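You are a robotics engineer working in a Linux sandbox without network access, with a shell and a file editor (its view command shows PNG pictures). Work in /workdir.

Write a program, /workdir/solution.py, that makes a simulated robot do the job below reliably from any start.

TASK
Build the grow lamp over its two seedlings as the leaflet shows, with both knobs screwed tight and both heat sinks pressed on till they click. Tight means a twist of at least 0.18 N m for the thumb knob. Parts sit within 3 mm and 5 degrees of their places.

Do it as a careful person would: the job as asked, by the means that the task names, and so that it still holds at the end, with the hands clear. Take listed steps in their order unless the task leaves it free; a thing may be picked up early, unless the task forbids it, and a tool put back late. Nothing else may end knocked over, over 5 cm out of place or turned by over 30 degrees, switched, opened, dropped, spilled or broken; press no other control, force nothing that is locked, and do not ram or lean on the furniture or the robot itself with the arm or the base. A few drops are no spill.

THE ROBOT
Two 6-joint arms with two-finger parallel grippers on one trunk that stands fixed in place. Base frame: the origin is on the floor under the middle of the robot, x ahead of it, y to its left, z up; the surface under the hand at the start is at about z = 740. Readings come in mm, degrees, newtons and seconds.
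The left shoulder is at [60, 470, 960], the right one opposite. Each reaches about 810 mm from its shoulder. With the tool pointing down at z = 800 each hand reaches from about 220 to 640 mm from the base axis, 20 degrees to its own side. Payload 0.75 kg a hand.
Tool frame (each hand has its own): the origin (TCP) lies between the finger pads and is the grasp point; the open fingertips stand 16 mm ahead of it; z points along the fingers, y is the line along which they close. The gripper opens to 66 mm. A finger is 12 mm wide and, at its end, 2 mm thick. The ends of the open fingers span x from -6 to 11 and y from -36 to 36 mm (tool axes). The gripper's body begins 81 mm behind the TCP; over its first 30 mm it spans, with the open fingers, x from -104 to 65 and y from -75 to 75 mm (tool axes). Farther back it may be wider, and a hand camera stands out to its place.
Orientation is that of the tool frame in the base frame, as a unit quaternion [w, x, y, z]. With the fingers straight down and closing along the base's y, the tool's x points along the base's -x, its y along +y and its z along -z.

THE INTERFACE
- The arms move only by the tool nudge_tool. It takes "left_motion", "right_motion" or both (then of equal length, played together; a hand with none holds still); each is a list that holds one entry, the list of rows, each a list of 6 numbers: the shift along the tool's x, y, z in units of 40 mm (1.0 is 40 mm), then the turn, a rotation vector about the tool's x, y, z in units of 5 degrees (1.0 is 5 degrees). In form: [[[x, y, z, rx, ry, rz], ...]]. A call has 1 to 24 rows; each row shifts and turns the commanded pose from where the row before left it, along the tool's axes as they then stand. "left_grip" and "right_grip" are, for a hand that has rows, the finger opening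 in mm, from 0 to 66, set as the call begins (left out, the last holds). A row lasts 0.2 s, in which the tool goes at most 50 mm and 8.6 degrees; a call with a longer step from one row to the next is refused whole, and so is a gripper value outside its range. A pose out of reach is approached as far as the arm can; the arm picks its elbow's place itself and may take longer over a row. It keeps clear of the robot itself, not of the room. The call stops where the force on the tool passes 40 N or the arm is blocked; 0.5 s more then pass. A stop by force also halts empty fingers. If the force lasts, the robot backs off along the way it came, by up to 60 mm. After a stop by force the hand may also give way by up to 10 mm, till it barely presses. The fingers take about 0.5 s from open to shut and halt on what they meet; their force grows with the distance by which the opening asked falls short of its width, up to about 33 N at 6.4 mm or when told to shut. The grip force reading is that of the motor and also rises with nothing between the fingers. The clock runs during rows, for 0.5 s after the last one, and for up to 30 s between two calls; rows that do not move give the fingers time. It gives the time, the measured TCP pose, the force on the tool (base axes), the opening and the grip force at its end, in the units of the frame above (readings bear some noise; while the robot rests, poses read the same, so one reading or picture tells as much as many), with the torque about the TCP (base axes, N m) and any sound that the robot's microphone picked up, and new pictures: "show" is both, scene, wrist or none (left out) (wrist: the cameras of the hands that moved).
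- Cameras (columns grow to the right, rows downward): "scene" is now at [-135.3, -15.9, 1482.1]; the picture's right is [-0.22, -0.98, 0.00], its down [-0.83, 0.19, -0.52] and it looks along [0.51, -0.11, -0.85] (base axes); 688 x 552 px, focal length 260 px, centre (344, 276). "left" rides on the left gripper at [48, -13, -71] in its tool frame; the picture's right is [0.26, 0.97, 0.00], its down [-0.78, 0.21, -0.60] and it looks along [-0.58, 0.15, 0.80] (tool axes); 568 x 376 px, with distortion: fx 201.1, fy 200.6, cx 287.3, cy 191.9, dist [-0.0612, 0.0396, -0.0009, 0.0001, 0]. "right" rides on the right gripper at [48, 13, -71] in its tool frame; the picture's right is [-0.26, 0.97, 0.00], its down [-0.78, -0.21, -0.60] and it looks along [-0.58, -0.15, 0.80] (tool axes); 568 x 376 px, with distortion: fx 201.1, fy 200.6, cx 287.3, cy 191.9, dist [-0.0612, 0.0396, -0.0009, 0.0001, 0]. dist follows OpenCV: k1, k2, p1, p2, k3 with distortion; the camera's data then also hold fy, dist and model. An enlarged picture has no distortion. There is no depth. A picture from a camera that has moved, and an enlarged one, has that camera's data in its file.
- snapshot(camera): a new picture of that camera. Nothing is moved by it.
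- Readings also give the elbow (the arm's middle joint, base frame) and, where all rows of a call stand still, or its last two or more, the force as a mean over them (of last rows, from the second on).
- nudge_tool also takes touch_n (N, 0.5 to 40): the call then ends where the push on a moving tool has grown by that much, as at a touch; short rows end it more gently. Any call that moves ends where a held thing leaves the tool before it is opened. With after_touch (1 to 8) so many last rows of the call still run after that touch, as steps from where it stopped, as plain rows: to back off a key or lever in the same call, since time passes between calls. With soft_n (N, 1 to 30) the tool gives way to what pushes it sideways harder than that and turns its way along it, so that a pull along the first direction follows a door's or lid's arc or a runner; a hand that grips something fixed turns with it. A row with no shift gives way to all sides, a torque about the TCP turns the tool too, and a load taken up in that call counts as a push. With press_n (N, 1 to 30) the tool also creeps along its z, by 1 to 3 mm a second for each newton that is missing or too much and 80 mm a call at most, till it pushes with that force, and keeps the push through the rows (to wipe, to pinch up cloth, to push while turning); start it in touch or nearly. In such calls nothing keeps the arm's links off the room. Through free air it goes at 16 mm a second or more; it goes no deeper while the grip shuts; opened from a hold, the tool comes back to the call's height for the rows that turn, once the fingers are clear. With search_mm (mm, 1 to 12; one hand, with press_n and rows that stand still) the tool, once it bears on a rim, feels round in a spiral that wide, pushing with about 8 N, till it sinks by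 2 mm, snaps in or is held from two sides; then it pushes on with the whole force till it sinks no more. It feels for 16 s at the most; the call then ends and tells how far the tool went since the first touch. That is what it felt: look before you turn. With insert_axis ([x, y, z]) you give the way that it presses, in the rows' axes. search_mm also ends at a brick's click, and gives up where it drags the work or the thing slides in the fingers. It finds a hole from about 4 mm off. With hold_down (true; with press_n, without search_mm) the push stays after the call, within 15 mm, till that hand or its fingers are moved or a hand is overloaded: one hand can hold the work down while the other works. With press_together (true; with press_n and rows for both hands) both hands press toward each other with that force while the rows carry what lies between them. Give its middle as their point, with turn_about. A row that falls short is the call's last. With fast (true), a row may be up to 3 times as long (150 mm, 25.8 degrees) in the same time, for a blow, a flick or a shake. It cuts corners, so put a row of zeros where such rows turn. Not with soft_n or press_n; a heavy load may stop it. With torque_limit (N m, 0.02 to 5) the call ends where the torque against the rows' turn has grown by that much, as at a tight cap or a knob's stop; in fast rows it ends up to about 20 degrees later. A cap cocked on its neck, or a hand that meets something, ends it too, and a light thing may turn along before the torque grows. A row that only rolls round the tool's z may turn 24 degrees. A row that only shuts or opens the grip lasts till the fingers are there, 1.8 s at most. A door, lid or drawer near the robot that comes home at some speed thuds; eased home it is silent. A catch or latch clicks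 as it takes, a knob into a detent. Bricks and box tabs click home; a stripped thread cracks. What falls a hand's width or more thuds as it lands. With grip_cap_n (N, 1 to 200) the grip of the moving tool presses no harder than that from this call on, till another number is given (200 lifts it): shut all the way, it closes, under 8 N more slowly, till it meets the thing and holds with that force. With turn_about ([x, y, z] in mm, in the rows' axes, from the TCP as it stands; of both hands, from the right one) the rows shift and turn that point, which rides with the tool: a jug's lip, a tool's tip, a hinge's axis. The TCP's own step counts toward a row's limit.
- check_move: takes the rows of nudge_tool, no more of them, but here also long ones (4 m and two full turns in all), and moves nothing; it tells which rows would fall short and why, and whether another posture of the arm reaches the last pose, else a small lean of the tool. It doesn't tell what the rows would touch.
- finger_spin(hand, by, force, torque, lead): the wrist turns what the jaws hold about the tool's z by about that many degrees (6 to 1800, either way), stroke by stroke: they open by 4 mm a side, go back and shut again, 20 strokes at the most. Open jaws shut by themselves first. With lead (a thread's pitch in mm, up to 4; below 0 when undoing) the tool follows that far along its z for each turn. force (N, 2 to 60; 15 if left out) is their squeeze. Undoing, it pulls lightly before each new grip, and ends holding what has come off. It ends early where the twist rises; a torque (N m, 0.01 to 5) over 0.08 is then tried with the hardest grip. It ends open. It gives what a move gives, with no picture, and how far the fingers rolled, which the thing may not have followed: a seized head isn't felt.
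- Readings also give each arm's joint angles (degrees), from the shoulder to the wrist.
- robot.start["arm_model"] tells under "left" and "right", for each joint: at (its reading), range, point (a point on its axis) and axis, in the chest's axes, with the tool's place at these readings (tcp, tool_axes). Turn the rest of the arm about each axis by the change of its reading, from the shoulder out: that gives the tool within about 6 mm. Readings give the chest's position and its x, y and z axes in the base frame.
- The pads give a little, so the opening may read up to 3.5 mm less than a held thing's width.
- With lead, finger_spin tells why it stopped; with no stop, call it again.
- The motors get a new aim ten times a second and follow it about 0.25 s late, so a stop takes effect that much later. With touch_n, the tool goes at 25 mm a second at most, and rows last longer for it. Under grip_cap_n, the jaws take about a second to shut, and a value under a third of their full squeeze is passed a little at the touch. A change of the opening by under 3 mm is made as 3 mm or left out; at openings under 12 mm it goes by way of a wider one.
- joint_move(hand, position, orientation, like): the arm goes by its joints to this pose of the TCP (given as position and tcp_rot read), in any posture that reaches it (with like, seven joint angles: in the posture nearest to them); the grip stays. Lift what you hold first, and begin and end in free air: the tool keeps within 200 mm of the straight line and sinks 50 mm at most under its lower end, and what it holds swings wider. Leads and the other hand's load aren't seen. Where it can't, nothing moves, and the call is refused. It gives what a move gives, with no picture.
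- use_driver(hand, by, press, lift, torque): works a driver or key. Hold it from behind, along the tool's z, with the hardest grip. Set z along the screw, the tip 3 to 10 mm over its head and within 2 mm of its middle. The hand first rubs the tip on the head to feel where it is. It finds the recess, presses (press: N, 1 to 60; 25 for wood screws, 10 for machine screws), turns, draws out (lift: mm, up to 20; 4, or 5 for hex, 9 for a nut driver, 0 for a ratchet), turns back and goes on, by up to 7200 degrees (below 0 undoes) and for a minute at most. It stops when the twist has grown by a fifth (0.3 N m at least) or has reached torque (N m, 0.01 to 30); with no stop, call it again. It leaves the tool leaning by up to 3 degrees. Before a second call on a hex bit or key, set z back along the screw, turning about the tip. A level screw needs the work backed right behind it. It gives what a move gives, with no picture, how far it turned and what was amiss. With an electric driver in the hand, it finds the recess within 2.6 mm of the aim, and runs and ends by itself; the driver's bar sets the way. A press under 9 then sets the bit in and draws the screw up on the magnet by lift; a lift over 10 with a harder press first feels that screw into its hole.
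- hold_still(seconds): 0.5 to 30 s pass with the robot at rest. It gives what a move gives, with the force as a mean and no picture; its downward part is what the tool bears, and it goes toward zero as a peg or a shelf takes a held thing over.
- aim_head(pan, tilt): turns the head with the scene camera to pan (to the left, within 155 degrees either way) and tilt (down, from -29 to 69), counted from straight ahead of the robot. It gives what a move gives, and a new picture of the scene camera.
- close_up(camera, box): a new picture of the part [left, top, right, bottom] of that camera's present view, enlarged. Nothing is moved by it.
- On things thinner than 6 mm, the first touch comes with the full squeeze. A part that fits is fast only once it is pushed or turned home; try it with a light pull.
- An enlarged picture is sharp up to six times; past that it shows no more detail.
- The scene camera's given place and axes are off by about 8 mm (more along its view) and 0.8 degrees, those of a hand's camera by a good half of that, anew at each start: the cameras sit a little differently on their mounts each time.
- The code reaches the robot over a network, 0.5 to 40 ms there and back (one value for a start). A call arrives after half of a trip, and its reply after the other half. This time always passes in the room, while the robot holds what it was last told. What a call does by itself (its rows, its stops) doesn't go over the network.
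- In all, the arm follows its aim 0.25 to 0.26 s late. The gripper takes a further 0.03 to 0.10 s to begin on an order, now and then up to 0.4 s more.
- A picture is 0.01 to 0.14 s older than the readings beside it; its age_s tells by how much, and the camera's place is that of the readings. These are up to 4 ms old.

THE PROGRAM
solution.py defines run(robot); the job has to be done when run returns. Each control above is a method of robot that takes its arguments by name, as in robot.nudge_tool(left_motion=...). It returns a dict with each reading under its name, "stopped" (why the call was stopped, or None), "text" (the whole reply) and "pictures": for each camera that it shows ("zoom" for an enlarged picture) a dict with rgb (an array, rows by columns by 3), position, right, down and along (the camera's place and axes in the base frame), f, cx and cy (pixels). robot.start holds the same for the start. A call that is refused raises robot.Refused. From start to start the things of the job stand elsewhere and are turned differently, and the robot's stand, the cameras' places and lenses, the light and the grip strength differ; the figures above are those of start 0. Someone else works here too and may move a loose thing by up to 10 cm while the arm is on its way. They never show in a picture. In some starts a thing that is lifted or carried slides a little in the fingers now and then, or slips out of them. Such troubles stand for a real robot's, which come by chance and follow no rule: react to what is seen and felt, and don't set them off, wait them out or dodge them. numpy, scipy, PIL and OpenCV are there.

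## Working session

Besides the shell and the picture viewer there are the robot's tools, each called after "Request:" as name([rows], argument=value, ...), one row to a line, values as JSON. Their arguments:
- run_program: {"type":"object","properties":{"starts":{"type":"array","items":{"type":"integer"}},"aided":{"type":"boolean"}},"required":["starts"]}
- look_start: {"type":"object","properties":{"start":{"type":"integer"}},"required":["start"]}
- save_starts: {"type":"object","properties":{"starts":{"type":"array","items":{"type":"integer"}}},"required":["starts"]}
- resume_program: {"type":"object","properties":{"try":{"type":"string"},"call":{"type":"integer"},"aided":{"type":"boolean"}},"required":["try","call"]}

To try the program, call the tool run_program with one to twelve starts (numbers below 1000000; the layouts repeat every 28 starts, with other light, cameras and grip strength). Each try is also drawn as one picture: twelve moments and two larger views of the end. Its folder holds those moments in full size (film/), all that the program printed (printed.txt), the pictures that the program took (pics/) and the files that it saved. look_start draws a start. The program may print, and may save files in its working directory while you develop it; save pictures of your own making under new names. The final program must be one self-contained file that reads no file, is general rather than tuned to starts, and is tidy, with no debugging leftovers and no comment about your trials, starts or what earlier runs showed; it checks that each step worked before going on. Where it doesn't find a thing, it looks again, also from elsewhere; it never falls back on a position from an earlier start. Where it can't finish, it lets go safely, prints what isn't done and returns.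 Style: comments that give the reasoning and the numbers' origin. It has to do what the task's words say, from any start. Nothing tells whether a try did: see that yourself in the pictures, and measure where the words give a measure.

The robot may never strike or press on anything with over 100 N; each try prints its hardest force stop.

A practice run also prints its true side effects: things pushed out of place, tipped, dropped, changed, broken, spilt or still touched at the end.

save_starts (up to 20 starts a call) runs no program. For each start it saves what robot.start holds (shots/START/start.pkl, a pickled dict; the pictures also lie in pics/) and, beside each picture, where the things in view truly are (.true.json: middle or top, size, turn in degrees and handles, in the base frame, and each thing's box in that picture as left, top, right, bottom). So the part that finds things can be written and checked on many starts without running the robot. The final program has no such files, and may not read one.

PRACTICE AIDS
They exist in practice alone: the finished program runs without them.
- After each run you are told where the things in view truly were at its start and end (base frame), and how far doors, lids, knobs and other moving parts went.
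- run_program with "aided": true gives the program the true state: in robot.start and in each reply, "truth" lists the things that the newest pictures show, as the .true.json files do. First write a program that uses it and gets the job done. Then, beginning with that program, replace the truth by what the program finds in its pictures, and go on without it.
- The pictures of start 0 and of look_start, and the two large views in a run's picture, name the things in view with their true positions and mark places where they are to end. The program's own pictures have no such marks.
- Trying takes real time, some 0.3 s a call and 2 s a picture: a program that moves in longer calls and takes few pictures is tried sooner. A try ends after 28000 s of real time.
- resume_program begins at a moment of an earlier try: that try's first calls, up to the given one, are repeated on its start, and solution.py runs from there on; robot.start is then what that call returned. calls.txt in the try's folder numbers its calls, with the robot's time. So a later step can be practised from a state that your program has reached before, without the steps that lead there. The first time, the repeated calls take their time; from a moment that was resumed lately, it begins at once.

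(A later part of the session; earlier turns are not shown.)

```bash
cd /workdir; cat src/50_plan.py src/55_handling.py
```

```text
# ---------------------------------------------------------------- planning grips

LEANS = range(0, 55, 5)  # beyond 50 degrees the hand's camera meets the table
SMALL = (POST, POT, KNOB, SHADE, MODULE, SINK)


class Place:
    """Where a part goes: a point in the frame of the thing that carries it (none: a spot on the table).

    depth is how far the part travels from first meeting its carrier till it is seated, and over how much
    higher it must be to come in sideways. It is turned like its carrier, or like the thing given as guide.
    """

    def __init__(self, carrier, at, depth=0.0, over=0.0, yaw=0.0, guide=None):
        self.carrier, self.at, self.depth, self.yaw = carrier, np.array(at, float), depth, yaw
        self.clear, self.guide, self.marks = depth + over, guide or carrier, [carrier] if carrier else []

    @property
    def pose(self):
        if not self.carrier:
            return upright(self.at, self.yaw)
        return upright(apply(self.carrier.pose, self.at), yaw_of(self.guide.pose))

    def focus(self, mark):
        """The point of that mark that matters for this place."""
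        return raised(self.pose, self.depth)[:3, 3]


class Studs(Place):
    """The bar's place, given by the tips of the two studs."""

    def __init__(self, posts):
        super().__init__(posts[0], (0, 0, 0), POST_TOP - SHOULDER)
        self.marks = posts

    @property
    def pose(self):
        a, b = (self.focus(post) for post in self.marks)
        way = (a - b) / norm(a - b)
        # The camera looks along the bar, and its error along its sight grows with the square of the distance.
        middle = np.average([a - STUD * way, b + STUD * way], 0, [post.seen_from ** -4 for post in self.marks])
        return upright(middle - self.depth * UP, np.degrees(np.arctan2(way[1], way[0])))

    def focus(self, mark):
        return apply(mark.pose, (0, 0, POST_TOP))


def cheapest(options):
    """The option with the least first entry, or one that costs infinitely much."""
    return min(options, key=lambda option: option[0], default=(np.inf,))


def in_way(points, thing, margin=9.0):
    """Whether any of the points comes within that margin of a small part."""
    near = norm(points[:, :2] - thing.at[:2], axis=1) < thing.kind.radius + margin
    return (points[near, 2] < thing.at[2] + thing.kind.height + 3).any()


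class Planner(Surveyor):
    """Chooses arm and grip for each move of a part. Costs are in rough units of risk."""

    def strain(self, arm, tool, gap, ground, rise):
        """The cost of having the hand at this pose and rising from it; infinite if that can't be done."""
        slack = arm.slack(tool)
        if min(slack, arm.slack(raised(tool, rise))) < ground.spare / 2:
            return np.inf
        q = arm.angles(tool)
        near, wide = ground.headroom(self.body(arm, q, gap, load=False))
        return 2 * (wide < 0) + max(0, 1 - slack / 12) + abs(q[5]) / 120 + abs(q[3]) / 40 if near > 0 else np.inf

    def grips(self, arm, kind, m, ground, rise=0, headings=None):
        """The cost of each grip (heading, lean, offset) that is possible on a part at m."""
        costs = {grip: grip[1] / 15 + grip[2] / 25
                 + self.strain(arm, standing(m) @ kind.grip(*grip), kind.opening, ground, max(rise, kind.hover))
                 for grip in itertools.product(headings or kind.headings, LEANS, kind.offsets)}
        return {grip: cost for grip, cost in costs.items() if cost < np.inf}

    def best_grip(self, kind, m, ground):
        """The best grip of either arm on a part at m: cost, arm, grip."""
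        return cheapest((cost, arm, grip) for arm in self.arms for grip, cost in self.grips(arm, kind, m, ground).items())

    def strokes(self, arm, m, costs):
        """For a knob at m: how far each of these grips can be turned clockwise, in whole lobes."""
        spans = {}
        for heading, lean, offset in costs:
            roll, span = arm.angles(standing(m) @ KNOB.grip(heading, lean))[5], 0
            while span < 270 and ((heading - span - 15) % 360, lean, offset) in costs:
                roll, before = arm.angles(standing(m) @ KNOB.grip(heading - span - 15, lean))[5], roll
                if abs(roll - before) > 90:
                    break
                span += 15
            spans[heading, lean, offset] = span // 45 * 45
        return spans

    def endings(self, arm, thing, place):
        """The cost of each grip with which the thing can be put in that place."""
        costs = self.grips(arm, thing.kind, place.pose, self.ground(thing), place.clear + 20)
        if thing.kind is KNOB:
            spans = self.strokes(arm, place.pose, costs)
            costs = {grip: 0.2 * costs[grip] + grip[1] / 4 + 500 / spans[grip] for grip in costs if spans[grip]}
        return costs

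    @staticmethod
    def pair(kind, first, second):
        """The cheapest two grips that are the same on the part, up to its symmetry: cost, first, second."""
        best = {}
        for grip in sorted(second, key=second.get, reverse=True):
            best[grip[0] % kind.symmetry if kind.keyed else 0, *grip[1:]] = grip
        pairs = [(grip, best.get((grip[0] % kind.symmetry if kind.keyed else 0, *grip[1:]))) for grip in first]
        return min([(first[a] + second[b], a, b) for a, b in pairs if b], default=(np.inf, None, None))

    def lamp(self):
        """Stand-ins for the tall parts of the finished lamp: pots and posts, then what the posts carry."""
        top = PLATE + SHOULDER
        parts = ((POT, HOLE, PLATE + 2.5), (POST, STUD, PLATE), (BAR, 0, top), (KNOB, STUD, top + BAR_TOP),
                 (SINK, HOLE, top + 25))
        return [Thing(kind, self.base.pose @ pose((side * x, 0, z))) for kind, x, z in parts for side in (-1, 1)]

    def spots(self, thing, taboo=np.zeros((0, 3))):
        """Bare spots for a part to wait on, clear of the taboo points; the middle, which both arms reach, first."""
        bare = self.table & (self.ground(thing).tops < TABLE + 1)
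        bare[tuple(cells_of(taboo[taboo[:, 2] < TABLE + thing.kind.height + 15]).T)] = False
        points = grid((220, 560), (-380, 380), pitch=20)
        room = CELL * ndimage.distance_transform_edt(bare)[tuple(cells_of(points).T)] - thing.kind.radius
        found = []
        for i in np.argsort(np.abs(points[:, 1]) + points[:, 0] - 4 * np.minimum(room, 35)):
            if room[i] > 15 and all(norm(points[i] - other) > 45 for other in found):
                found.append(points[i])
        return [(*point, TABLE) for point in found[:10]]

    def layovers(self, thing, starts, spots):
        """The ways to set the thing down on these spots: cost, arm, grip, spot, grip there; and the grips there."""
        kind, ground = thing.kind, self.ground(thing)
        for spot in spots:
            there = {arm: self.grips(arm, kind, pose(spot), ground, headings=range(0, 360, 15)) for arm in self.arms}
            for yaw in range(0, kind.symmetry if kind.keyed else 1, 15):
                turned = {arm: {((heading - yaw) % 360, *rest): cost for (heading, *rest), cost in there[arm].items()
                                if (heading - yaw) % 360 in kind.headings} for arm in self.arms}
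                for arm in starts:
                    cost, a, b = self.pair(kind, starts[arm], turned[arm])
                    yield (cost, arm, a, Place(None, spot, yaw=yaw), b), turned

    def plan(self, thing, place):
        """The cheapest next move of the thing towards its place: cost, arm, grip, where to, grip there."""
        kind, ground = thing.kind, self.ground(thing)
        starts = {arm: self.grips(arm, kind, thing.pose, ground) for arm in self.arms}
        ends = {arm: self.endings(arm, thing, place) for arm in self.arms}
        moves = [(cost, arm, a, place, b) for arm in self.arms for cost, a, b in [self.pair(kind, starts[arm], ends[arm])]]
        # Setting a part down on the way costs time and is one more chance for a slip.
        least = 6 + sum(min([np.inf] + [c for costs in side.values() for c in costs.values()]) for side in (starts, ends))
        if kind in SMALL and cheapest(moves)[0] > least + 2:
            for (cost, *move), there in self.layovers(thing, starts, self.spots(thing)):
                moves.append((cost + 6 + min(self.pair(kind, there[arm], ends[arm])[0] for arm in self.arms), *move))
        return cheapest(moves)

    def plan_aside(self, thing, starts, taboo=np.zeros((0, 3))):
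        """The cheapest move of the thing to a spot from which it can be taken even when the lamp stands."""
        spots, later = self.spots(thing, taboo), self.ground(thing, coming=self.lamp())
        ease = {spot: self.best_grip(thing.kind, pose(spot), later)[0] for spot in spots}
        return cheapest((cost + ease[tuple(spot.at)], arm, a, spot, b)
                        for (cost, arm, a, spot, b), _ in self.layovers(thing, starts, spots))

    def drags(self, bar, ground):
        """Ways to pull the bar along with shut fingers in a big hole: cost, arm, tool poses, end pose, swept points."""
        rim = BAR.shape.solids[0].hull[::4]
        for arm, side in itertools.product(self.arms, (-1, 1)):
            hole = (side * HOLE, 0, 0)
            over = pose(apply(bar.pose, hole) + 2.5 * UP)
            hooks = sorted(((lean / 15 + self.strain(arm, over @ BAR.grip(heading, lean), 0, ground, BAR.hover), heading, lean)
                            for heading in range(0, 360, 15) for lean in LEANS))[:3]
            for (cost, heading, lean), way in itertools.product(hooks, np.radians(range(0, 360, 20))):
                step = 10 * np.array([np.cos(way), np.sin(way), 0])
                # The fingers cross the hole's play, about one step, before they bear on its wall.
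                m, tools, swept = bar.pose, [shifted(over @ BAR.grip(heading, lean), i * step) for i in (0, 1)], []
                while cost < np.inf and len(tools) < 16 and step @ (arm.shoulder - m[:3, 3]) > 0:
                    # A rod that rubs on the table turns as if it had a radius of gyration of a third of its length.
                    spin = np.cross(m[:3, :3] @ hole, step)[2] / (HOLE ** 2 + 88 ** 2)
                    m = shifted(swivel(apply(m, hole), np.degrees(spin)) @ m, step)
                    tools = tools + [shifted(tools[-1], step)]
                    if ground.headroom(apply(m, rim) + 2 * UP)[0] < 0 or self.strain(arm, tools[-1], 0, ground, BAR.hover) > 9:
                        break
                    swept = swept + [apply(m, rim), self.body(arm, arm.angles(tools[-1]), 0)]
                    if len(tools) % 2:
                        yield cost + len(tools) / 10, arm, tools, m, np.vstack(swept)

    def plan_room(self, thing, coming=(), gone=()):
        """How to get at a thing that no grip reaches: cost, parts to set aside, points to keep clear, drag.

        coming will stand there by the time that it is taken, and gone will be gone.
        """
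        kind, movable = thing.kind, [other for other in self.loose(*SMALL) if other is not thing]
        then, options = self.ground(thing, *movable, coming=coming), []
        drags = self.drags(thing, self.ground(thing, *movable)) if kind is BAR and thing.at[2] < TABLE + 10 else ()
        for effort, puller, tools, m, swept in [(0, None, None, thing.pose, np.zeros((0, 3))), *drags]:
            crossed = {other for other in movable if in_way(swept, other)}
            for arm in [puller] if puller else self.arms:
                for grip, cost in self.grips(arm, kind, m, then).items():
                    body = self.body(arm, arm.angles(standing(m) @ kind.grip(*grip)), kind.opening)
                    aside = crossed | {other for other in movable if other not in gone and in_way(body, other)}
                    if aside or puller:
                        options.append((effort + cost + 3 * len(aside), aside, np.vstack([swept, body]),
                                        puller and (puller, tools)))
        return cheapest(options)


# ---------------------------------------------------------------- picking and placing

class Handler(Planner):
    """Picks parts up and puts them in their places, looking before and after each contact."""

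    def sight(self, arm, thing, sink=3.0, tilt=0.7):
        """Measure a part with the hand's camera; tells whether it stands about where it was thought to."""
        kind = thing.kind
        reach, spin = (8, 8) if thing.measured else (14, 12 if kind.radius > 40 else 90)
        spin = min(spin, kind.symmetry / 2)
        view = self.view(arm, apply(thing.pose, kind.shape.hull), reach + 3)
        m, share, _ = locate([view], kind.shape, thing.pose, (reach, reach, sink, 0, 0, spin),
                             (5, 5, sink / 2, tilt, tilt, 5 if spin else 0.01), self.others(thing))
        if share > SEEN:
            thing.pose, thing.measured = m, True
        return share > SEEN

    def sight_load(self, arm):
        """Measure how the load lies in the fingers; it may have slid or swung between the pads."""
        thing, kind = arm.load, arm.load.kind
        view = self.view(arm, apply(thing.pose, kind.shape.hull), 5)
        m = view.tool @ arm.hold
        pads = inv(m) @ upright(apply(view.tool, (0, 0, 9)), yaw_of(view.tool))
        spin = 12 if kind in (KNOB, SINK) else 0  # these two may turn as the fingers shut
        # The fingers' gap shows that it is there, so a poorer match will do against a background of its colour.
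        best = 0.7 * SEEN
        for extent in ((3, 2.5, 2, 0, 3, spin), (5, 1.5, 8, 0, 3, spin), (4, 1.5, 4, 0, 14, spin)):
            found, share, _ = locate([view], kind.shape, m, extent, (3, 2, 3, 1, 5, 3 if kind.symmetry else .01),
                                     frame=pads)
            if share > best:
                arm.hold, best = inv(view.tool) @ found, share + 0.05
            if best > 0.7:
                break
        thing.pose = arm.tool @ arm.hold

    def sight_mark(self, arm, place, mark, kind, earlier=()):
        """Measure the place with the camera that measures the part, so that their errors cancel.

        Earlier views from elsewhere are fitted along with this one. Gives the view if the mark was seen.
        """
        hull, focus, found = apply(mark.pose, mark.kind.shape.hull), place.focus(mark), []
        frame = inv(mark.pose) @ upright(focus, yaw_of(mark.pose))
        for reach, spin in ((4, 2 * (mark.kind is BAR)), (12, 5 * mark.kind.keyed)):
            view = self.view(arm, hull[norm(hull - focus, axis=1) < kind.surround], reach + 1)
            freedom = (3, 3, 1.5, .4, .4, 1 + spin if mark.kind.symmetry else .01)
            m, share, _ = locate([view], mark.kind.shape, mark.pose, (reach, reach, 2, 0, 0, spin), freedom,
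                                 self.others(mark), frame)
            found.append((share, m, view))
            if share > SEEN + 0.1:
                break
        share, m, view = max(found, key=lambda match: match[0])
        if share < SEEN:
            return None
        if earlier:
            m = fit([view, *earlier], mark.kind.shape, m, freedom, others=self.others(mark), frame=frame)[0]
        if norm((m - mark.pose)[:2, 3]) > 6:
            self.move_lamp(mark.pose, m)
        mark.pose, mark.seen_from = m, norm(view.camera[:3, 3] - focus)
        return view

    def approach(self, arm, thing, tool):
        """Go over the thing and measure it. One that is not there is searched for, and False is given."""
        self.travel(arm, raised(tool, thing.kind.hover))
        if self.sight(arm, thing):
            return True
        self.forget(thing)
        self.survey(thing.at)
        return False

    def reach_down(self, arm, kind, tool):
        """From over a part down to its grip."""
        arm.glide(raised(tool, kind.hover - 6), side=1.2, spin=1.5)
        arm.line(raised(tool, 4), 10)
        if arm.tool[2, 3] > tool[2, 3] + 10:
            raise Trouble(f"the fingers met something over the {kind.name}")
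        arm.line(tool)
        if abs(arm.tool[2, 3] - tool[2, 3]) > 1.5:
            arm.line(tool)  # now with the aim put right

    def shut(self, arm, kind, force):
        gap = arm.grip(0, force, 4)
        if not kind.width - 4.5 < gap < kind.width + 2:
            raise Trouble(f"the fingers shut to {gap} mm on the {kind.name}")

    def pick(self, arm, thing, grip):
        """Take the thing with that grip. Gives False, with nothing touched, if it stands otherwise than planned."""
        kind, planned, guessed = thing.kind, thing.pose, not thing.measured
        arm.opening = kind.opening
        if not self.approach(arm, thing, standing(planned) @ kind.grip(*grip)):
            return False
        turned = wrap(yaw_of(thing.pose) - yaw_of(planned))
        if kind.keyed and abs(turned) > 6:
            return False
        tool = standing(thing.pose) @ kind.grip(grip[0] - turned * (not kind.keyed), *grip[1:])
        # The head's camera places things only to some millimetres, which is too coarse for a narrow squeeze.
        for other in self.loose(*SMALL):
            if not other.measured and in_way(apply(tool, gripper_points(kind.opening)), other, 15):
                guessed |= self.sight(arm, other)
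        if guessed and self.strain(arm, tool, kind.opening, self.ground(thing), kind.hover) == np.inf:
            return False
        self.reach_down(arm, kind, tool)
        self.shut(arm, kind, kind.force)
        # The fingers centre the part between them.
        arm.load, arm.hold, arm.source = thing, inv(arm.tool) @ thing.pose, (thing.pose, grip)
        arm.hold[1, 3] -= apply(arm.hold, inv(thing.pose)[:3] @ np.append(tool[:3, 3], 1))[1]
        arm.line(raised(arm.tool, 30), 10, 0)
        return True

    def let_go(self, arm, kind):
        """Ease off, open, and rise clear of the part."""
        arm.relax()
        arm.load = None
        arm.grip(kind.opening, rows=2)
        arm.line(raised(arm.tool, kind.hover), 12)

    def peeks(self, arm, place, mark, tool):
        """Three unlike poses near the place from which the camera sees that mark past the load, the best first."""
        ground, thing, found = self.ground(), arm.load, [(-np.inf, raised(tool, place.clear + 20))]
        level, focus = upright(tool[:3, 3], yaw_of(tool)), place.focus(mark)
        # The bar hides its far stud till the hand goes towards that or swings the bar aside.
        far = apply(inv(level), focus)[0] * (thing.kind is BAR)
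        for ahead, aside, above, swing in itertools.product(np.arange(min(far, 0) - 25, max(far, 0) + 26, 25),
                                                            (-50, -25, 0, 25, 50), (20, 35),
                                                            (0, -30, 30) if abs(far) > 70 else (0,)):
            m = shifted(swivel(tool[:3, 3], swing) @ tool, level[:3, :3] @ (ahead, aside, place.clear + above))
            if arm.slack(m) < 0 or ground.headroom(self.body(arm, arm.angles(m), arm.gap))[0] < 8:
                continue
            view = self.masked(View(arm.lens, m @ arm.mount), arm, m)
            edges = view.outline(mark.kind.shape, mark.pose, [(thing.kind.shape, m @ arm.hold)])[0]
            seen = edges.weight[norm(apply(mark.pose, edges.at) - focus, axis=1) < thing.kind.surround].sum()
            found.append((np.log(1 + seen * view.scale(focus)) - norm([ahead, aside, above, 3 * swing]) / 250, m))
        chosen = []
        for _, m in sorted(found, key=lambda option: -option[0]):
            if all(span_of(m, other) > 45 for other in chosen):
                chosen.append(m)
        return chosen[:3]

    def sight_place(self, arm, place, tool, looks):
        """Measure the load, and each mark of its place from that many sides; the nearest mark comes last."""
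        views = []
        for mark in sorted(place.marks, key=lambda mark: -norm(place.focus(mark) - tool[:3, 3])):
            views = []
            for m in self.peeks(arm, place, mark, tool):
                if len(views) < looks:
                    self.travel(arm, m)
                    self.sight_load(arm)
                    views += filter(None, [self.sight_mark(arm, place, mark, arm.load.kind, views)])
        if not views:
            raise Trouble(f"the place for the {arm.load.kind.name} is not seen")

    def put(self, arm, place, grip):
        """Bring the load into its place, with that grip's heading; it is still held afterwards."""
        kind = arm.load.kind
        # The load's turn at its place follows from how it lies in the fingers.
        turned = wrap(grip[0] + 180 - yaw_of(arm.tool) + yaw_of(arm.load.pose))
        turned = np.round(turned / kind.symmetry) * kind.symmetry if kind.keyed and place.carrier else turned

        def seated():
            return place.pose @ upright((0, 0, 0), turned) @ inv(arm.hold)

        if not place.carrier:
            self.travel(arm, raised(seated(), 25))
            self.sight_load(arm)
            arm.line(raised(seated(), 12))
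            self.lower(arm, place, seated(), 12)
            return
        for attempt in range(4):
            # One look leaves the distance in doubt, so there are two if it wasn't enough.
            self.sight_place(arm, place, seated(), 2 if attempt else 1)
            if self.feel_in(arm, place, seated, attempt):
                return
        raise Trouble(f"the {kind.name} does not go in")

    def feel_in(self, arm, place, seated, attempt):
        """Try the spot that was measured, then a spiral round it; tells whether the load went in."""
        kind, least, enough = arm.load.kind, -np.inf, place.depth / 2
        if kind.thread:
            # A knob slides on by only 3 mm, too little to tell by sight alone. So its height on top of the stud
            # is felt first: off its bore, along the line of the pads, which keep it from tipping.
            top = self.tap(arm, place, seated() @ pose((0, 6 * (-1) ** attempt, 0)))
            least, enough = kind.thread / 2, kind.thread + np.clip(top - kind.thread - 1.6, 0, 2.4)
            self.back_off(arm, place, top)
        for i, radius in enumerate((0, 1.0, 1.3, 1.6, 1.9, 2.2)):
            angle, tool = 2.4 * (7 * attempt + i), seated()  # the golden angle spreads the tries evenly
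            twist = 0.5 * radius * kind.per_mm * np.sin(1.7 * angle) * (kind not in SMALL)
            aside = radius * np.array([np.cos(angle), np.sin(angle), 0])
            height = self.tap(arm, place, shifted(swivel(tool[:3, 3], twist) @ tool, aside))
            if least < height < enough:
                return True
            self.back_off(arm, place, height)
        return False

    def back_off(self, arm, place, height):
        arm.line(raised(arm.tool, max(place.depth + 12 - height, 12)), 8, 0)
        self.sight_load(arm)

    def lower(self, arm, place, tool, level):
        """From that level over the tool's pose, lower the load till it is held up; gives its height over its seat."""
        seat = (tool @ arm.hold)[2, 3]
        height = arm.load.at[2] - seat
        while level > -9:
            # The arm presses with 2 N for each mm that it stays behind, so steps are short near the rim and the seat.
            before, step = height, 7 if 8 < height < place.depth - 4 else 4
            level -= step
            arm.line(raised(tool, level), 3, 0)
            height = arm.load.at[2] - seat
            if height > level + 2.5 and (height > before - step / 3 or height < 1.5):
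                break
        return height

    def tap(self, arm, place, tool):
        """Bring the load straight down on its place once; gives how high over its seat it then is."""
        load, level = arm.load, place.depth + 4
        if norm((arm.tool - tool)[:2, 3]) > 8:
            arm.line(raised(tool, max(place.clear + 18, (arm.true_pose(arm.plan) - tool)[2, 3] - 10)))
            arm.line(raised(tool, level + 10))
        arm.glide(raised(tool, level), arm.hold[:3, 3], 0.6, 0.5 * load.kind.per_mm)
        height = self.lower(arm, place, tool, level)
        # The bar swings between the pads if only one end finds its stud, and a knob's slide in them would mislead.
        if load.kind is KNOB or load.kind is BAR and height < place.depth - 4:
            self.sight_load(arm)
            ends = np.outer((-1, 1), (STUD * (load.kind is BAR), 0, 0))
            height = apply(load.pose, ends)[:, 2].max() - place.pose[2, 3]
        return height

    def sits(self, arm, thing, place):
        """Whether the part that was just let go is seen seated in its place."""
        if not self.sight(arm, thing, sink=6, tilt=3):
            self.forget(thing)
            raise Trouble(f"the {thing.kind.name} is not seen where it was put")
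        # A part that looks amiss gets a second chance, with its place measured from this very pose.
        for again in (False, True):
            for mark in place.marks * again:
                self.sight_mark(arm, place, mark, thing.kind)
            miss = inv(place.pose) @ thing.pose
            askew = abs(wrap(yaw_of(miss), thing.kind.symmetry)) if thing.kind.keyed and place.carrier else 0
            if norm(miss[:2, 3]) < 4 and miss[2, 3] < 3 and max(tilt_of(miss), askew) < 3.5:
                return True
        return False
```

```bash
cd /workdir; cat src/60_job.py; cat dev/wrap.py
```

```text
# ---------------------------------------------------------------- the job

PITCH = 1.2  # of the studs' thread (mm a turn)
# A knob runs free with under 0.05 N m and must reach 0.18. Gripped with 20 N it slips at about 0.3.
SNUG, TIGHT = 0.15, 0.24


class Builder(Handler):
    """Builds the lamp in the leaflet's order."""

    def screw(self, arm, place, grip):
        """Turn the held knob down its stud, stroke by stroke, and let it go; tells whether it is on the thread."""
        knob, tool, start = arm.load, arm.tool, arm.load.pose
        span = self.strokes(arm, place.pose, self.grips(arm, KNOB, place.pose, self.ground(), place.clear + 20))[grip]
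        axis, full = start[:3, 3], 360 * KNOB.thread / PITCH
        arm.load, turned, twists = None, 0, [0.0]
        knob.fitted = True  # it must not be lifted again: that would pull the post out

        def joints(angle, turned):
            """The hand at this angle of a stroke. It follows the thread, and presses till that has caught."""
            return arm.angles(raised(swivel(axis, -angle) @ tool, -KNOB.thread * min(turned / full, 1) - 3 * (turned < 300)))

        def stroke(end, piece, force, limit):
            """Grip, turn piece by piece, let go and come back; tells whether the twist passed the limit."""
            nonlocal turned
            self.shut(arm, KNOB, force)
            angle, passed = 0, False
            while angle < end and not passed:
                step = min(piece, end - angle)
                arm.follow([joints(angle + part, turned + part) for part in np.linspace(0, step, 8)], 40, 0)
                angle, turned = angle + step, turned + step
                # The last joint is a soft spring: how far it stays behind tells the twist better than the readings do.
                twists.append(STIFFNESS[5] * arm.sign * np.radians(arm.plan - arm.q)[5] / -tool[2, 2])
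                passed = turned > full and twists[-1] - np.median(twists) > limit
            arm.relax()
            arm.grip(42)
            # An upright hand only turns its last joint, and may do that fast.
            back = [joints(part, turned) for part in np.linspace(angle, 0, 28)]
            arm.follow(back, 35 if grip[1] else 110, fast=not grip[1])
            if norm((arm.tool - arm.true_pose(arm.plan))[:3, 3]) > 3:
                arm.glide(arm.true_pose(arm.plan), side=1.5, spin=3)
            return passed

        def tighten():
            force = 23
            while turned < 2 * full and force < 33:
                # Slipping on the lobes, the twist comes and goes every 45 degrees; so pieces end at changing phases.
                if stroke(span, 67.5 if turned + span < full else 22.5, 20, SNUG):
                    if not stroke(40, 4, force, TIGHT):
                        force += 2
                    elif turned > full + 150:  # that much may be lost till the thread catches, and in the grips
                        return True
            return False

        for tries_left in (2, 1, 0):
            try:
                tight, tries_left = tighten(), 0
            except Trouble as trouble:
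                print("Mishap:", trouble)
                tight = False
            self.let_go(arm, KNOB)
            knob.pose = raised(upright(axis, yaw_of(start) - turned), -KNOB.thread * min(turned / full, 1))
            if tight:
                return True
            if not self.sight(arm, knob, sink=6, tilt=3):
                self.forget(knob)
                raise Trouble("the knob has come off its stud")
            if not tries_left:
                break
            tool, axis = shifted(tool, (knob.at - axis) * (1, 1, 0)), np.append(knob.at[:2], axis[2])
            self.reach_down(arm, KNOB, arm.true_pose(joints(0, turned)))
        # A knob that has not sunk after all those turns has not caught the thread, and may be put on anew.
        knob.fitted = bool(knob.at[2] < axis[2] - 2)
        self.doubts += ["a knob is on its stud but not tight"] * knob.fitted
        return knob.fitted

    def visit(self, sink, kind):
        """Bring the handier hand over a heat sink on the lamp and measure that; gives the arm and its grip's pose."""
        cost, *choice = self.best_grip(kind, sink.pose, self.ground(sink))
        if cost == np.inf:
            raise Trouble("no hand reaches the heat sink")
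        arm, grip = choice
        arm.opening = kind.opening
        self.travel(arm, raised(standing(sink.pose) @ kind.grip(*grip), kind.hover))
        if kind is SINK and not self.sight(arm, sink):
            raise Trouble("the heat sink is not seen on the lamp")
        return arm, standing(sink.pose) @ kind.grip(*grip)

    def straighten(self, sink, bar):
        """Check that the fins run across the bar, and turn the heat sink with its shade if they don't."""
        for tries_left in (2, 1, 0):
            arm, tool = self.visit(sink, SINK)
            self.sight(arm, bar)
            # Half of the 5 degrees that are allowed is left for the error of this measurement.
            if abs(wrap(yaw_of(bar.pose) - yaw_of(sink.pose), 180)) < 2.5:
                return True
            if tries_left:
                self.reach_down(arm, SINK, tool)
                self.shut(arm, SINK, 15)
                self.sight(arm, sink)
                arm.line(swivel(sink.at, wrap(yaw_of(bar.pose) - yaw_of(sink.pose), 180)) @ arm.true_pose(arm.plan), 5, 0)
                self.let_go(arm, SINK)
        self.doubts.append("a heat sink's fins may be askew")
        return True

    def press(self, sink):
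        """Push a heat sink straight down, harder and harder, till it snaps."""
        arm, tool = self.visit(sink, FINS)
        arm.glide(raised(tool, 5), side=1.2, spin=3)
        arm.line(raised(tool, -2), 3, 0)
        seat, tip, drift = arm.tool, (0, 0, 16), np.zeros(3)
        for force in range(10, 54, 4):
            # The joints are springs of unlike stiffness; each is led by just what it bears under an upright force.
            joints, axes, here = arm.chain(arm.q + arm.zero)
            torques = np.cross(axes, apply(here, tip) - joints) @ UP * -force / 1000
            miss = apply(here, tip) - apply(seat, tip)
            drift = (drift - 0.5 * miss) * (1, 1, 0) + miss * UP
            lead = arm.angles(shifted(seat, drift)) + np.degrees(torques / STIFFNESS)
            if arm.follow(np.linspace(arm.plan, lead, 3)[1:], None, 0) or self.snapped or norm(miss) > 8:
                break
        arm.relax()
        arm.line(raised(arm.tool, FINS.hover + 5), 8, 0)
        if not self.snapped:
            raise Trouble("the heat sink has not snapped on")
        return True

    def carry(self, thing, arm, grip, place, end):
        """Take the thing to a place, and screw it down there if it needs that; tells whether it is there."""
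        if not self.pick(arm, thing, grip):
            return False
        self.snapped = False
        self.put(arm, place, end)
        if thing.kind.thread and place.carrier:
            return self.screw(arm, place, end)
        self.let_go(arm, thing.kind)
        return self.snapped or self.sits(arm, thing, place)

    def set_aside(self, thing, taboo=np.zeros((0, 3))):
        starts = {arm: self.grips(arm, thing.kind, thing.pose, self.ground(thing)) for arm in self.arms}
        cost, *move = self.plan_aside(thing, starts, taboo)
        if cost < np.inf:
            self.carry(thing, *move)
        return cost < np.inf

    def drag(self, bar, arm, tools):
        """Pull the bar along with the shut fingers in one of its big holes, then find it anew."""
        planned = bar.pose
        arm.opening = 0.0
        if not self.approach(arm, bar, tools[0]) or span_of(planned, bar.pose) > 8:
            return
        first, last = (shifted(m, (bar.pose - planned)[:3, 3] * (1, 1, 0)) for m in (tools[0], tools[-1]))
        self.reach_down(arm, BAR, first)
        arm.line(last, 8, 0)
        arm.line(between(last, first, 1 / len(tools)), 8, 0)
        arm.line(raised(arm.tool, BAR.hover), 10, 0)
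        self.forget(bar)
        self.survey(last[:3, 3])

    def make_room(self, things, coming=(), gone=()):
        """Do the next thing that brings one of these parts within reach: set a neighbour aside, or drag it."""
        cost, *way = cheapest((*self.plan_room(thing, coming, gone), thing) for thing in things)
        if cost < np.inf:
            aside, taboo, drag, thing = way
            if not aside:
                return self.drag(thing, *drag)
            if any(self.set_aside(other, taboo) for other in sorted(aside, key=lambda other: -other.kind.height)):
                return None
        raise Trouble(f"no grip reaches the {things[0].kind.name}")

    def free_bar(self):
        """Work towards a grip on the bar that will still be possible beside pots and posts; tells if there is one."""
        coming, gone = self.lamp()[:4], self.loose(POT, POST)
        for bar in self.loose(BAR):
            if self.best_grip(BAR, bar.pose, self.ground(bar, *gone, coming=coming))[0] == np.inf:
                self.make_room([bar], coming, gone)
                return False
        return True

    def open_up(self):
        """Fetch one part out that the standing lamp would shut in; tells whether none is left."""
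        lamp = self.lamp()
        for thing in self.loose(KNOB, SHADE, MODULE, SINK):
            now, later = (self.best_grip(thing.kind, thing.pose, self.ground(thing, coming=coming))[0] for coming in ((), lamp))
            if later > max(4.5, now + 1.5) and self.set_aside(thing):
                return False
        return True

    def fit_one(self, kind, place):
        """Make the next move that gets a part of this kind into the place; gives the part once it is there."""
        if not self.loose(kind):
            raise Trouble(f"no loose {kind.name} is to be seen")
        cost, *move = cheapest((*self.plan(thing, place), thing) for thing in self.loose(kind))
        if cost == np.inf:
            return self.make_room(self.loose(kind))
        arm, grip, target, end, thing = move
        if self.carry(thing, arm, grip, target, end) and target is place:
            thing.fitted = True
            return thing
        return None

    def recover(self):
        """After a mishap: get clear, set down what is still held, and see where everything stands."""
        self.call("hold_still", seconds=1)
        for arm in self.arms:
            if arm.lost_load():
                self.things.remove(arm.load)
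                arm.load = None
            if not arm.load and 3 < arm.gap < 60:
                arm.grip(min(66, arm.gap + 12))
        arm = self.active
        near = arm.tool[:3, 3]
        if arm.slack(raised(arm.tool, 40)) > -2:
            arm.line(raised(arm.tool, 40), 10, 0)
        if thing := arm.load:
            source, grip = arm.source
            cost, *move = self.plan_aside(thing, {arm: {grip: 0}})
            self.put(arm, *move[2:] if cost < np.inf else (Place(None, source[:3, 3], yaw=yaw_of(source)), grip))
            self.let_go(arm, thing.kind)
            self.forget(thing)
        self.survey(near)

    def persist(self, step, *arguments):
        """Repeat a step till it gives a result; a mishap is put right and the step taken up again."""
        mishaps, upset = 0, False
        for _ in range(25):
            try:
                if upset:
                    self.recover()
                    upset = False
                if result := step(*arguments):
                    return result
            except Trouble as trouble:
                mishaps, upset = mishaps + 1, True
                if mishaps > 4:
                    raise
                print("Mishap:", trouble)
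        raise Trouble("the same step is tried over and over")

    def mount(self, kind, place):
        return self.persist(self.fit_one, kind, place)

    def build(self):
        sides = (1, -1)
        saucer = self.mount(SAUCER, Place(self.base, (0, 0, PLATE), 6))
        self.persist(self.free_bar)
        for side in sides:
            self.mount(POT, Place(saucer, (side * HOLE, 0, 2.5), 10))
        self.persist(self.open_up)
        posts = [self.mount(POST, Place(self.base, (side * STUD, 0, PLATE), 38 - PLATE)) for side in sides]
        bar = self.mount(BAR, Studs(posts))
        for post in posts:
            self.mount(KNOB, Place(post, (0, 0, SHOULDER + BAR_TOP), POST_TOP - SHOULDER - BAR_TOP))
        shades = [self.mount(SHADE, Place(bar, (side * HOLE, 0, -12), 26)) for side in sides]
        for shade in shades:
            self.mount(MODULE, Place(shade, (0, 0, 37), 7))
        for shade in shades:
            sink = self.mount(SINK, Place(shade, (0, 0, 37), 7, over=11, guide=bar))
            if not self.snapped:
                self.persist(self.press, sink)
        for sink in self.all(SINK):
            self.persist(self.straighten, sink, bar)

    def withdraw(self):
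        """Leave the work with empty hands, well clear of it."""
        try:
            if any(arm.load for arm in self.arms):
                self.recover()
            for arm in self.arms:
                self.park(arm)
        except Trouble as trouble:
            print("Not done: getting the hands clear;", trouble)


def run(robot):
    builder = Builder(robot)
    try:
        builder.prepare()
        builder.build()
    except (Trouble, robot.Refused) as trouble:
        print("Giving up:", trouble)
    builder.withdraw()
    undone = builder.doubts + [f"{left} x {kind.name} not fitted" for kind, count in STOCK.items() if kind is not HOLDER
                               for left in [count - sum(thing.fitted for thing in builder.all(kind))] if left]
    print("Not done: " + "; ".join(undone) if undone else "The lamp is built.")


# ================================================================ development wrapper
import sys, pickle, time, base64, zlib, traceback, functools
np.set_printoptions(precision=2, suppress=True, linewidth=220)
KINDS={k.name:k for k in (BASE,SAUCER,BAR,POST,POT,SHADE,MODULE,KNOB,SINK,HOLDER)}
NAMES={'lamp base':BASE,'pot saucer':SAUCER,'lamp bar':BAR,'square post':POST,'seedling pot':POT,'lamp shade':SHADE,'light module':MODULE,'thumb knob':KNOB,'heat sink':SINK,'post holder':HOLDER}
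class DEV: out=None; n=0; t=0; depth=0; fits=[]; g=None; done=[]; log=[]; last=None; truth=None; pics=0
def P(*a): print('%4d %5.0f '%(DEV.n,DEV.t)+'  '*DEV.depth+' '.join(map(str,a)),file=DEV.out,flush=True)
def v6(m): return np.r_[m[:3,3],turn_of(m[:3,:3])]
def kname(shape): return next((k.name for k in KINDS.values() if k.shape is shape),'?')
def brief(x):
    if isinstance(x,Arm): return x.name[0].upper()
    if isinstance(x,Thing): return '%s%s'%(x.kind.name,x.at.round().astype(int))
    if isinstance(x,Kind): return x.name
    if isinstance(x,Place): return ('place' if x.carrier else 'spot')+str(x.pose[:3,3].round().astype(int))
    if isinstance(x,np.ndarray) and x.shape==(4,4): return str(x[:3,3].round(1))
    if isinstance(x,(tuple,list)): return '('+','.join(map(brief,x))+')'
    if isinstance(x,float): return '%.2f'%x
    return str(x)
def traced(cls,name,inline=False):
    f=getattr(cls,name)
    @functools.wraps(f)
    def w(self,*a,**k):
        if not inline: P(name,*map(brief,a))
        DEV.depth+=1
        try: r=f(self,*a,**k)
        except Trouble as e:
            if not hasattr(e,'told'): e.told=1; P('TROUBLE',e)
            raise
        finally: DEV.depth-=1
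        if inline: P(name,*map(brief,a),'->',brief(r))
        elif r is False: P('-> False')
        return r
    setattr(cls,name,w)
_call=Rig.call
def call(self,name,**k):
    DEV.n+=1; r=_call(self,name,**k)
    if 'time' in r: DEV.t=r['time']
    if 'left_position' in r: DEV.last=r
    DEV.log.append((name,k,{a:b for a,b in r.items() if a not in('pictures','truth')},[(a.q.copy(),a.aim) for a in self.arms]))
    extra=[l for l in r.get('text','').split('\n') if re.search('heard|reach',l) and 'none' not in l.lower()]
    if r.get('stopped') or extra: P('!!',name,r.get('stopped'),extra)
    return r
Rig.call=call
_fit=fit
def fit(views,shape,start,freedom,spans=(2.5,1.5,1.,.7),others=(),prior=None,frame=np.eye(4)):
    r=_fit(views,shape,start,freedom,spans,others,prior,frame); ref=getattr(DEV,'ref',None); ref=start if ref is None else ref
    i=len(DEV.fits); v=views[0]
    if hasattr(v,'tool'):
        P('fit#%d %s %.2f'%(i,kname(shape),r[1]),r[0][:3,3],'yaw %.1f tilt %.1f'%(yaw_of(r[0]),tilt_of(r[0])),'d',v6(inv(ref@frame)@r[0]@frame).round(1))
        DEV.fits.append(dict(n=DEV.n,png=cv2.imencode('.png',v.rgb)[1],blocked=cv2.imencode('.png',v.blocked)[1],f=v.f,middle=v.middle,camera=v.camera,tool=v.tool,kind=kname(shape),ref=ref,start=start,args=getattr(DEV,'args',None),freedom=freedom,others=[(kname(s),m) for s,m in others],frame=frame,result=r))
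    return r
_locate=locate
def locate(views,shape,m,extent,*a,**k):
    DEV.ref=m; DEV.args=extent
    try: return _locate(views,shape,m,extent,*a,**k)
    finally: DEV.ref=DEV.args=None
_line,_glide,_grip=Arm.line,Arm.glide,Arm.grip
def rt(arm,e,at):
    u=at[:2]-arm.shoulder[:2]; u=u/norm(u); return np.array([e[:2]@u,e[1]*u[0]-e[0]*u[1],e[2]]).round(1)
def line(self,goal,*a,**k):
    r=_line(self,goal,*a,**k); p=self.hold[:3,3] if self.load else np.zeros(3)
    if VERBOSE: P('line z%.1f'%goal[2,3],'err',rt(self,apply(self.tool,p)-apply(goal,p),goal[:3,3]),turn_of(self.tool[:3,:3]@goal[:3,:3].T).round(1),'F',DEV.last[self.name+'_force'],self.gap)
    return r
def glide(self,goal,point=(0,0,0),*a,**k):
    n=DEV.n; r=_glide(self,goal,point,*a,**k)
    if VERBOSE: P('glide %d'%(DEV.n-n),'err',rt(self,apply(self.tool,point)-apply(goal,point),goal[:3,3]),turn_of(self.tool[:3,:3]@goal[:3,:3].T).round(1))
    return r
def grip(self,*a,**k):
    r=_grip(self,*a,**k)
    if VERBOSE: P('grip',a,r,DEV.last[self.name+'_finger_force'])
    return r
Arm.line,Arm.glide,Arm.grip=line,glide,grip
for n_ in TRACED:
    if hasattr(Builder,n_): traced(Builder,n_)
for n_ in ('plan','sits','tap'): traced(Builder,n_,True)
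def state(g):
    return dict(n=DEV.n,things=[{**t.__dict__,'kind':t.kind.name} for t in g.things],done=list(DEV.done),
        rig={k:v for k,v in g.__dict__.items() if k not in('robot','arms','things','base','active') and not callable(v)},
        arms=[{**{k:v for k,v in a.__dict__.items() if k!='rig'},'lens':{**a.lens,'rgb':0*a.lens['rgb']},'load':g.things.index(a.load) if a.load else None} for a in g.arms])
def checkpoint(g,tag):
    open('cp_%s.bin'%tag,'wb').write(zlib.compress(pickle.dumps(state(g)))); P('CHECKPOINT',tag,'call',DEV.n)
def restore(robot,s):
    g=Builder.__new__(Builder); g.robot=robot; g.__dict__.update(s['rig']); g.things=[]; g.arms=[]
    for d in s['things']:
        t=Thing.__new__(Thing); t.__dict__.update(d); t.kind=KINDS[d['kind']]; g.things.append(t)
    for d in s['arms']:
        a=Arm.__new__(Arm); a.__dict__.update(d); a.rig=g; a.load=None if d['load'] is None else g.things[d['load']]; g.arms.append(a)
    g.base=g.all(BASE)[0]; g.active=g.arms[0]; DEV.n=s['n']; DEV.replay=list(s['done']); DEV.done=list(s['done']); DEV.last=robot.start
    return g
_mount=Builder.mount
def mount(self,kind,*a,**k):
    if getattr(DEV,'replay',None): return self.things[DEV.replay.pop(0)]
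    if len(DEV.done)>=STOP_AFTER: raise StopIteration
    t=_mount(self,kind,*a,**k); DEV.done.append(self.things.index(t)); checkpoint(self,len(DEV.done)); return t
Builder.mount=mount
def true_of(name,at):
    T=[t for t in DEV.last.get('truth') or [] if name in t['name']]
    t=min(T,key=lambda t:norm(np.array(t['centre'][:2])-at[:2]),default=None)
    return t and (t['centre'],t['yaw'],t['tilt'])
def report(a,tag):
    r=DEV.last; P(tag,'tool',a.tool[:3,3],'yaw %.1f'%yaw_of(a.tool),'gap',a.gap,r[a.name+'_finger_force'],'F',r[a.name+'_force'],'T',r[a.name+'_torque'])
def said(r): P('TEXT',[l for l in r['text'].split('\n') if not re.match(r'(left|right|chest|head|time|truth)',l)])
def true_things(g):
    r=g.call('snapshot',camera='scene'); return r.get('truth') or []
def run(robot):
    DEV.out=open('out.txt','w'); DEV.n=0; DEV.fits=[]; DEV.done=[]; DEV.log=[]; DEV.depth=0; DEV.replay=None; t0=time.process_time()
    try:
        if STATE: g=restore(robot,pickle.loads(zlib.decompress(base64.b64decode(STATE))))
        else:
            g=Builder(robot); begin(g); checkpoint(g,0)
        DEV.g=g; experiment(g)
    except StopIteration: pass
    except Exception as e:
        P('END',traceback.format_exc() if not isinstance(e,Trouble) else e); print('FAILED',repr(e))
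    finally:
        P('cpu %.0f'%(time.process_time()-t0)); pickle.dump(DEV.fits,open('fits.pkl','wb')); pickle.dump(DEV.log,open('log.pkl','wb')); DEV.out.close()
def begin(g):
    g.prepare(); P('base',v6(g.base.pose))
    for a in g.arms: P(a.name,a.zero,v6(a.mount@inv(a.nominal_mount)))
    cv2.imwrite('clutter.png',np.dstack([g.clutter-TABLE,g.ground().tops-TABLE,60*g.table]).clip(0,255).astype(np.uint8)[::-1,::-1])
_take=Builder.take_stock
def take_stock(self,outlook):
    old=list(self.things); _take(self,outlook); DEV.pics+=1; v=outlook.view
    pickle.dump(dict(rgb=cv2.imencode('.png',v.rgb)[1],blocked=cv2.imencode('.png',v.blocked)[1],f=v.f,middle=v.middle,camera=v.camera,things=[(t.kind.name,t.pose,t.fitted,t in old) for t in self.things]),open('stock_%d.pkl'%DEV.pics,'wb'))
    P('stock#%d'%DEV.pics,'gone',brief([t for t in old if t not in self.things]),'new',brief([t for t in self.things if t not in old]),'missing',brief(self.missing()))
Builder.take_stock=take_stock
_align=Builder.align_head
def align_head(self,v,seen):
    _align(self,v,seen); pickle.dump(dict(rgb=cv2.imencode('.png',v.rgb)[1],blocked=cv2.imencode('.png',v.blocked)[1],f=v.f,middle=v.middle,camera=v.camera),open('first.pkl','wb'))
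Builder.align_head=align_head
_sits=Builder.sits
def sits(self,arm,thing,place):
    r=_sits(self,arm,thing,place); miss=inv(place.pose)@thing.pose
    P('  miss',miss[:3,3].round(1),'tilt %.1f yaw %.1f'%(tilt_of(miss),wrap(yaw_of(miss),thing.kind.symmetry or 1)),'true',true_of(next(k for k,v in NAMES.items() if v is thing.kind),thing.at)); return r
Builder.sits=sits
_follow=Arm.follow
def follow(self,path,pace=30.,learn=.6,**k):
    r=_follow(self,path,pace,learn,**k); f=sys._getframe(1)
    if f.f_code.co_name=='press': report(self,'  push %d'%f.f_locals['force'])
    if f.f_code.co_name=='stroke' and not learn:
        L=f.f_locals; P('  piece %d of %d'%(L['angle']+L['step'],L['turned']+L['step']),'twist %.2f'%(10.4*self.sign*np.radians(self.plan-self.q)[5]),'T %.2f'%DEV.last[self.name+'_torque'][2],'err',(self.tool-self.true_pose(self.plan))[:3,3].round(1),self.gap)
    return r
Arm.follow=follow
def experiment(g):
    try: g.build()
    finally: g.withdraw(); P('doubts',g.doubts); print('doubts',g.doubts,'fitted',sum(t.fitted for t in g.things))
```

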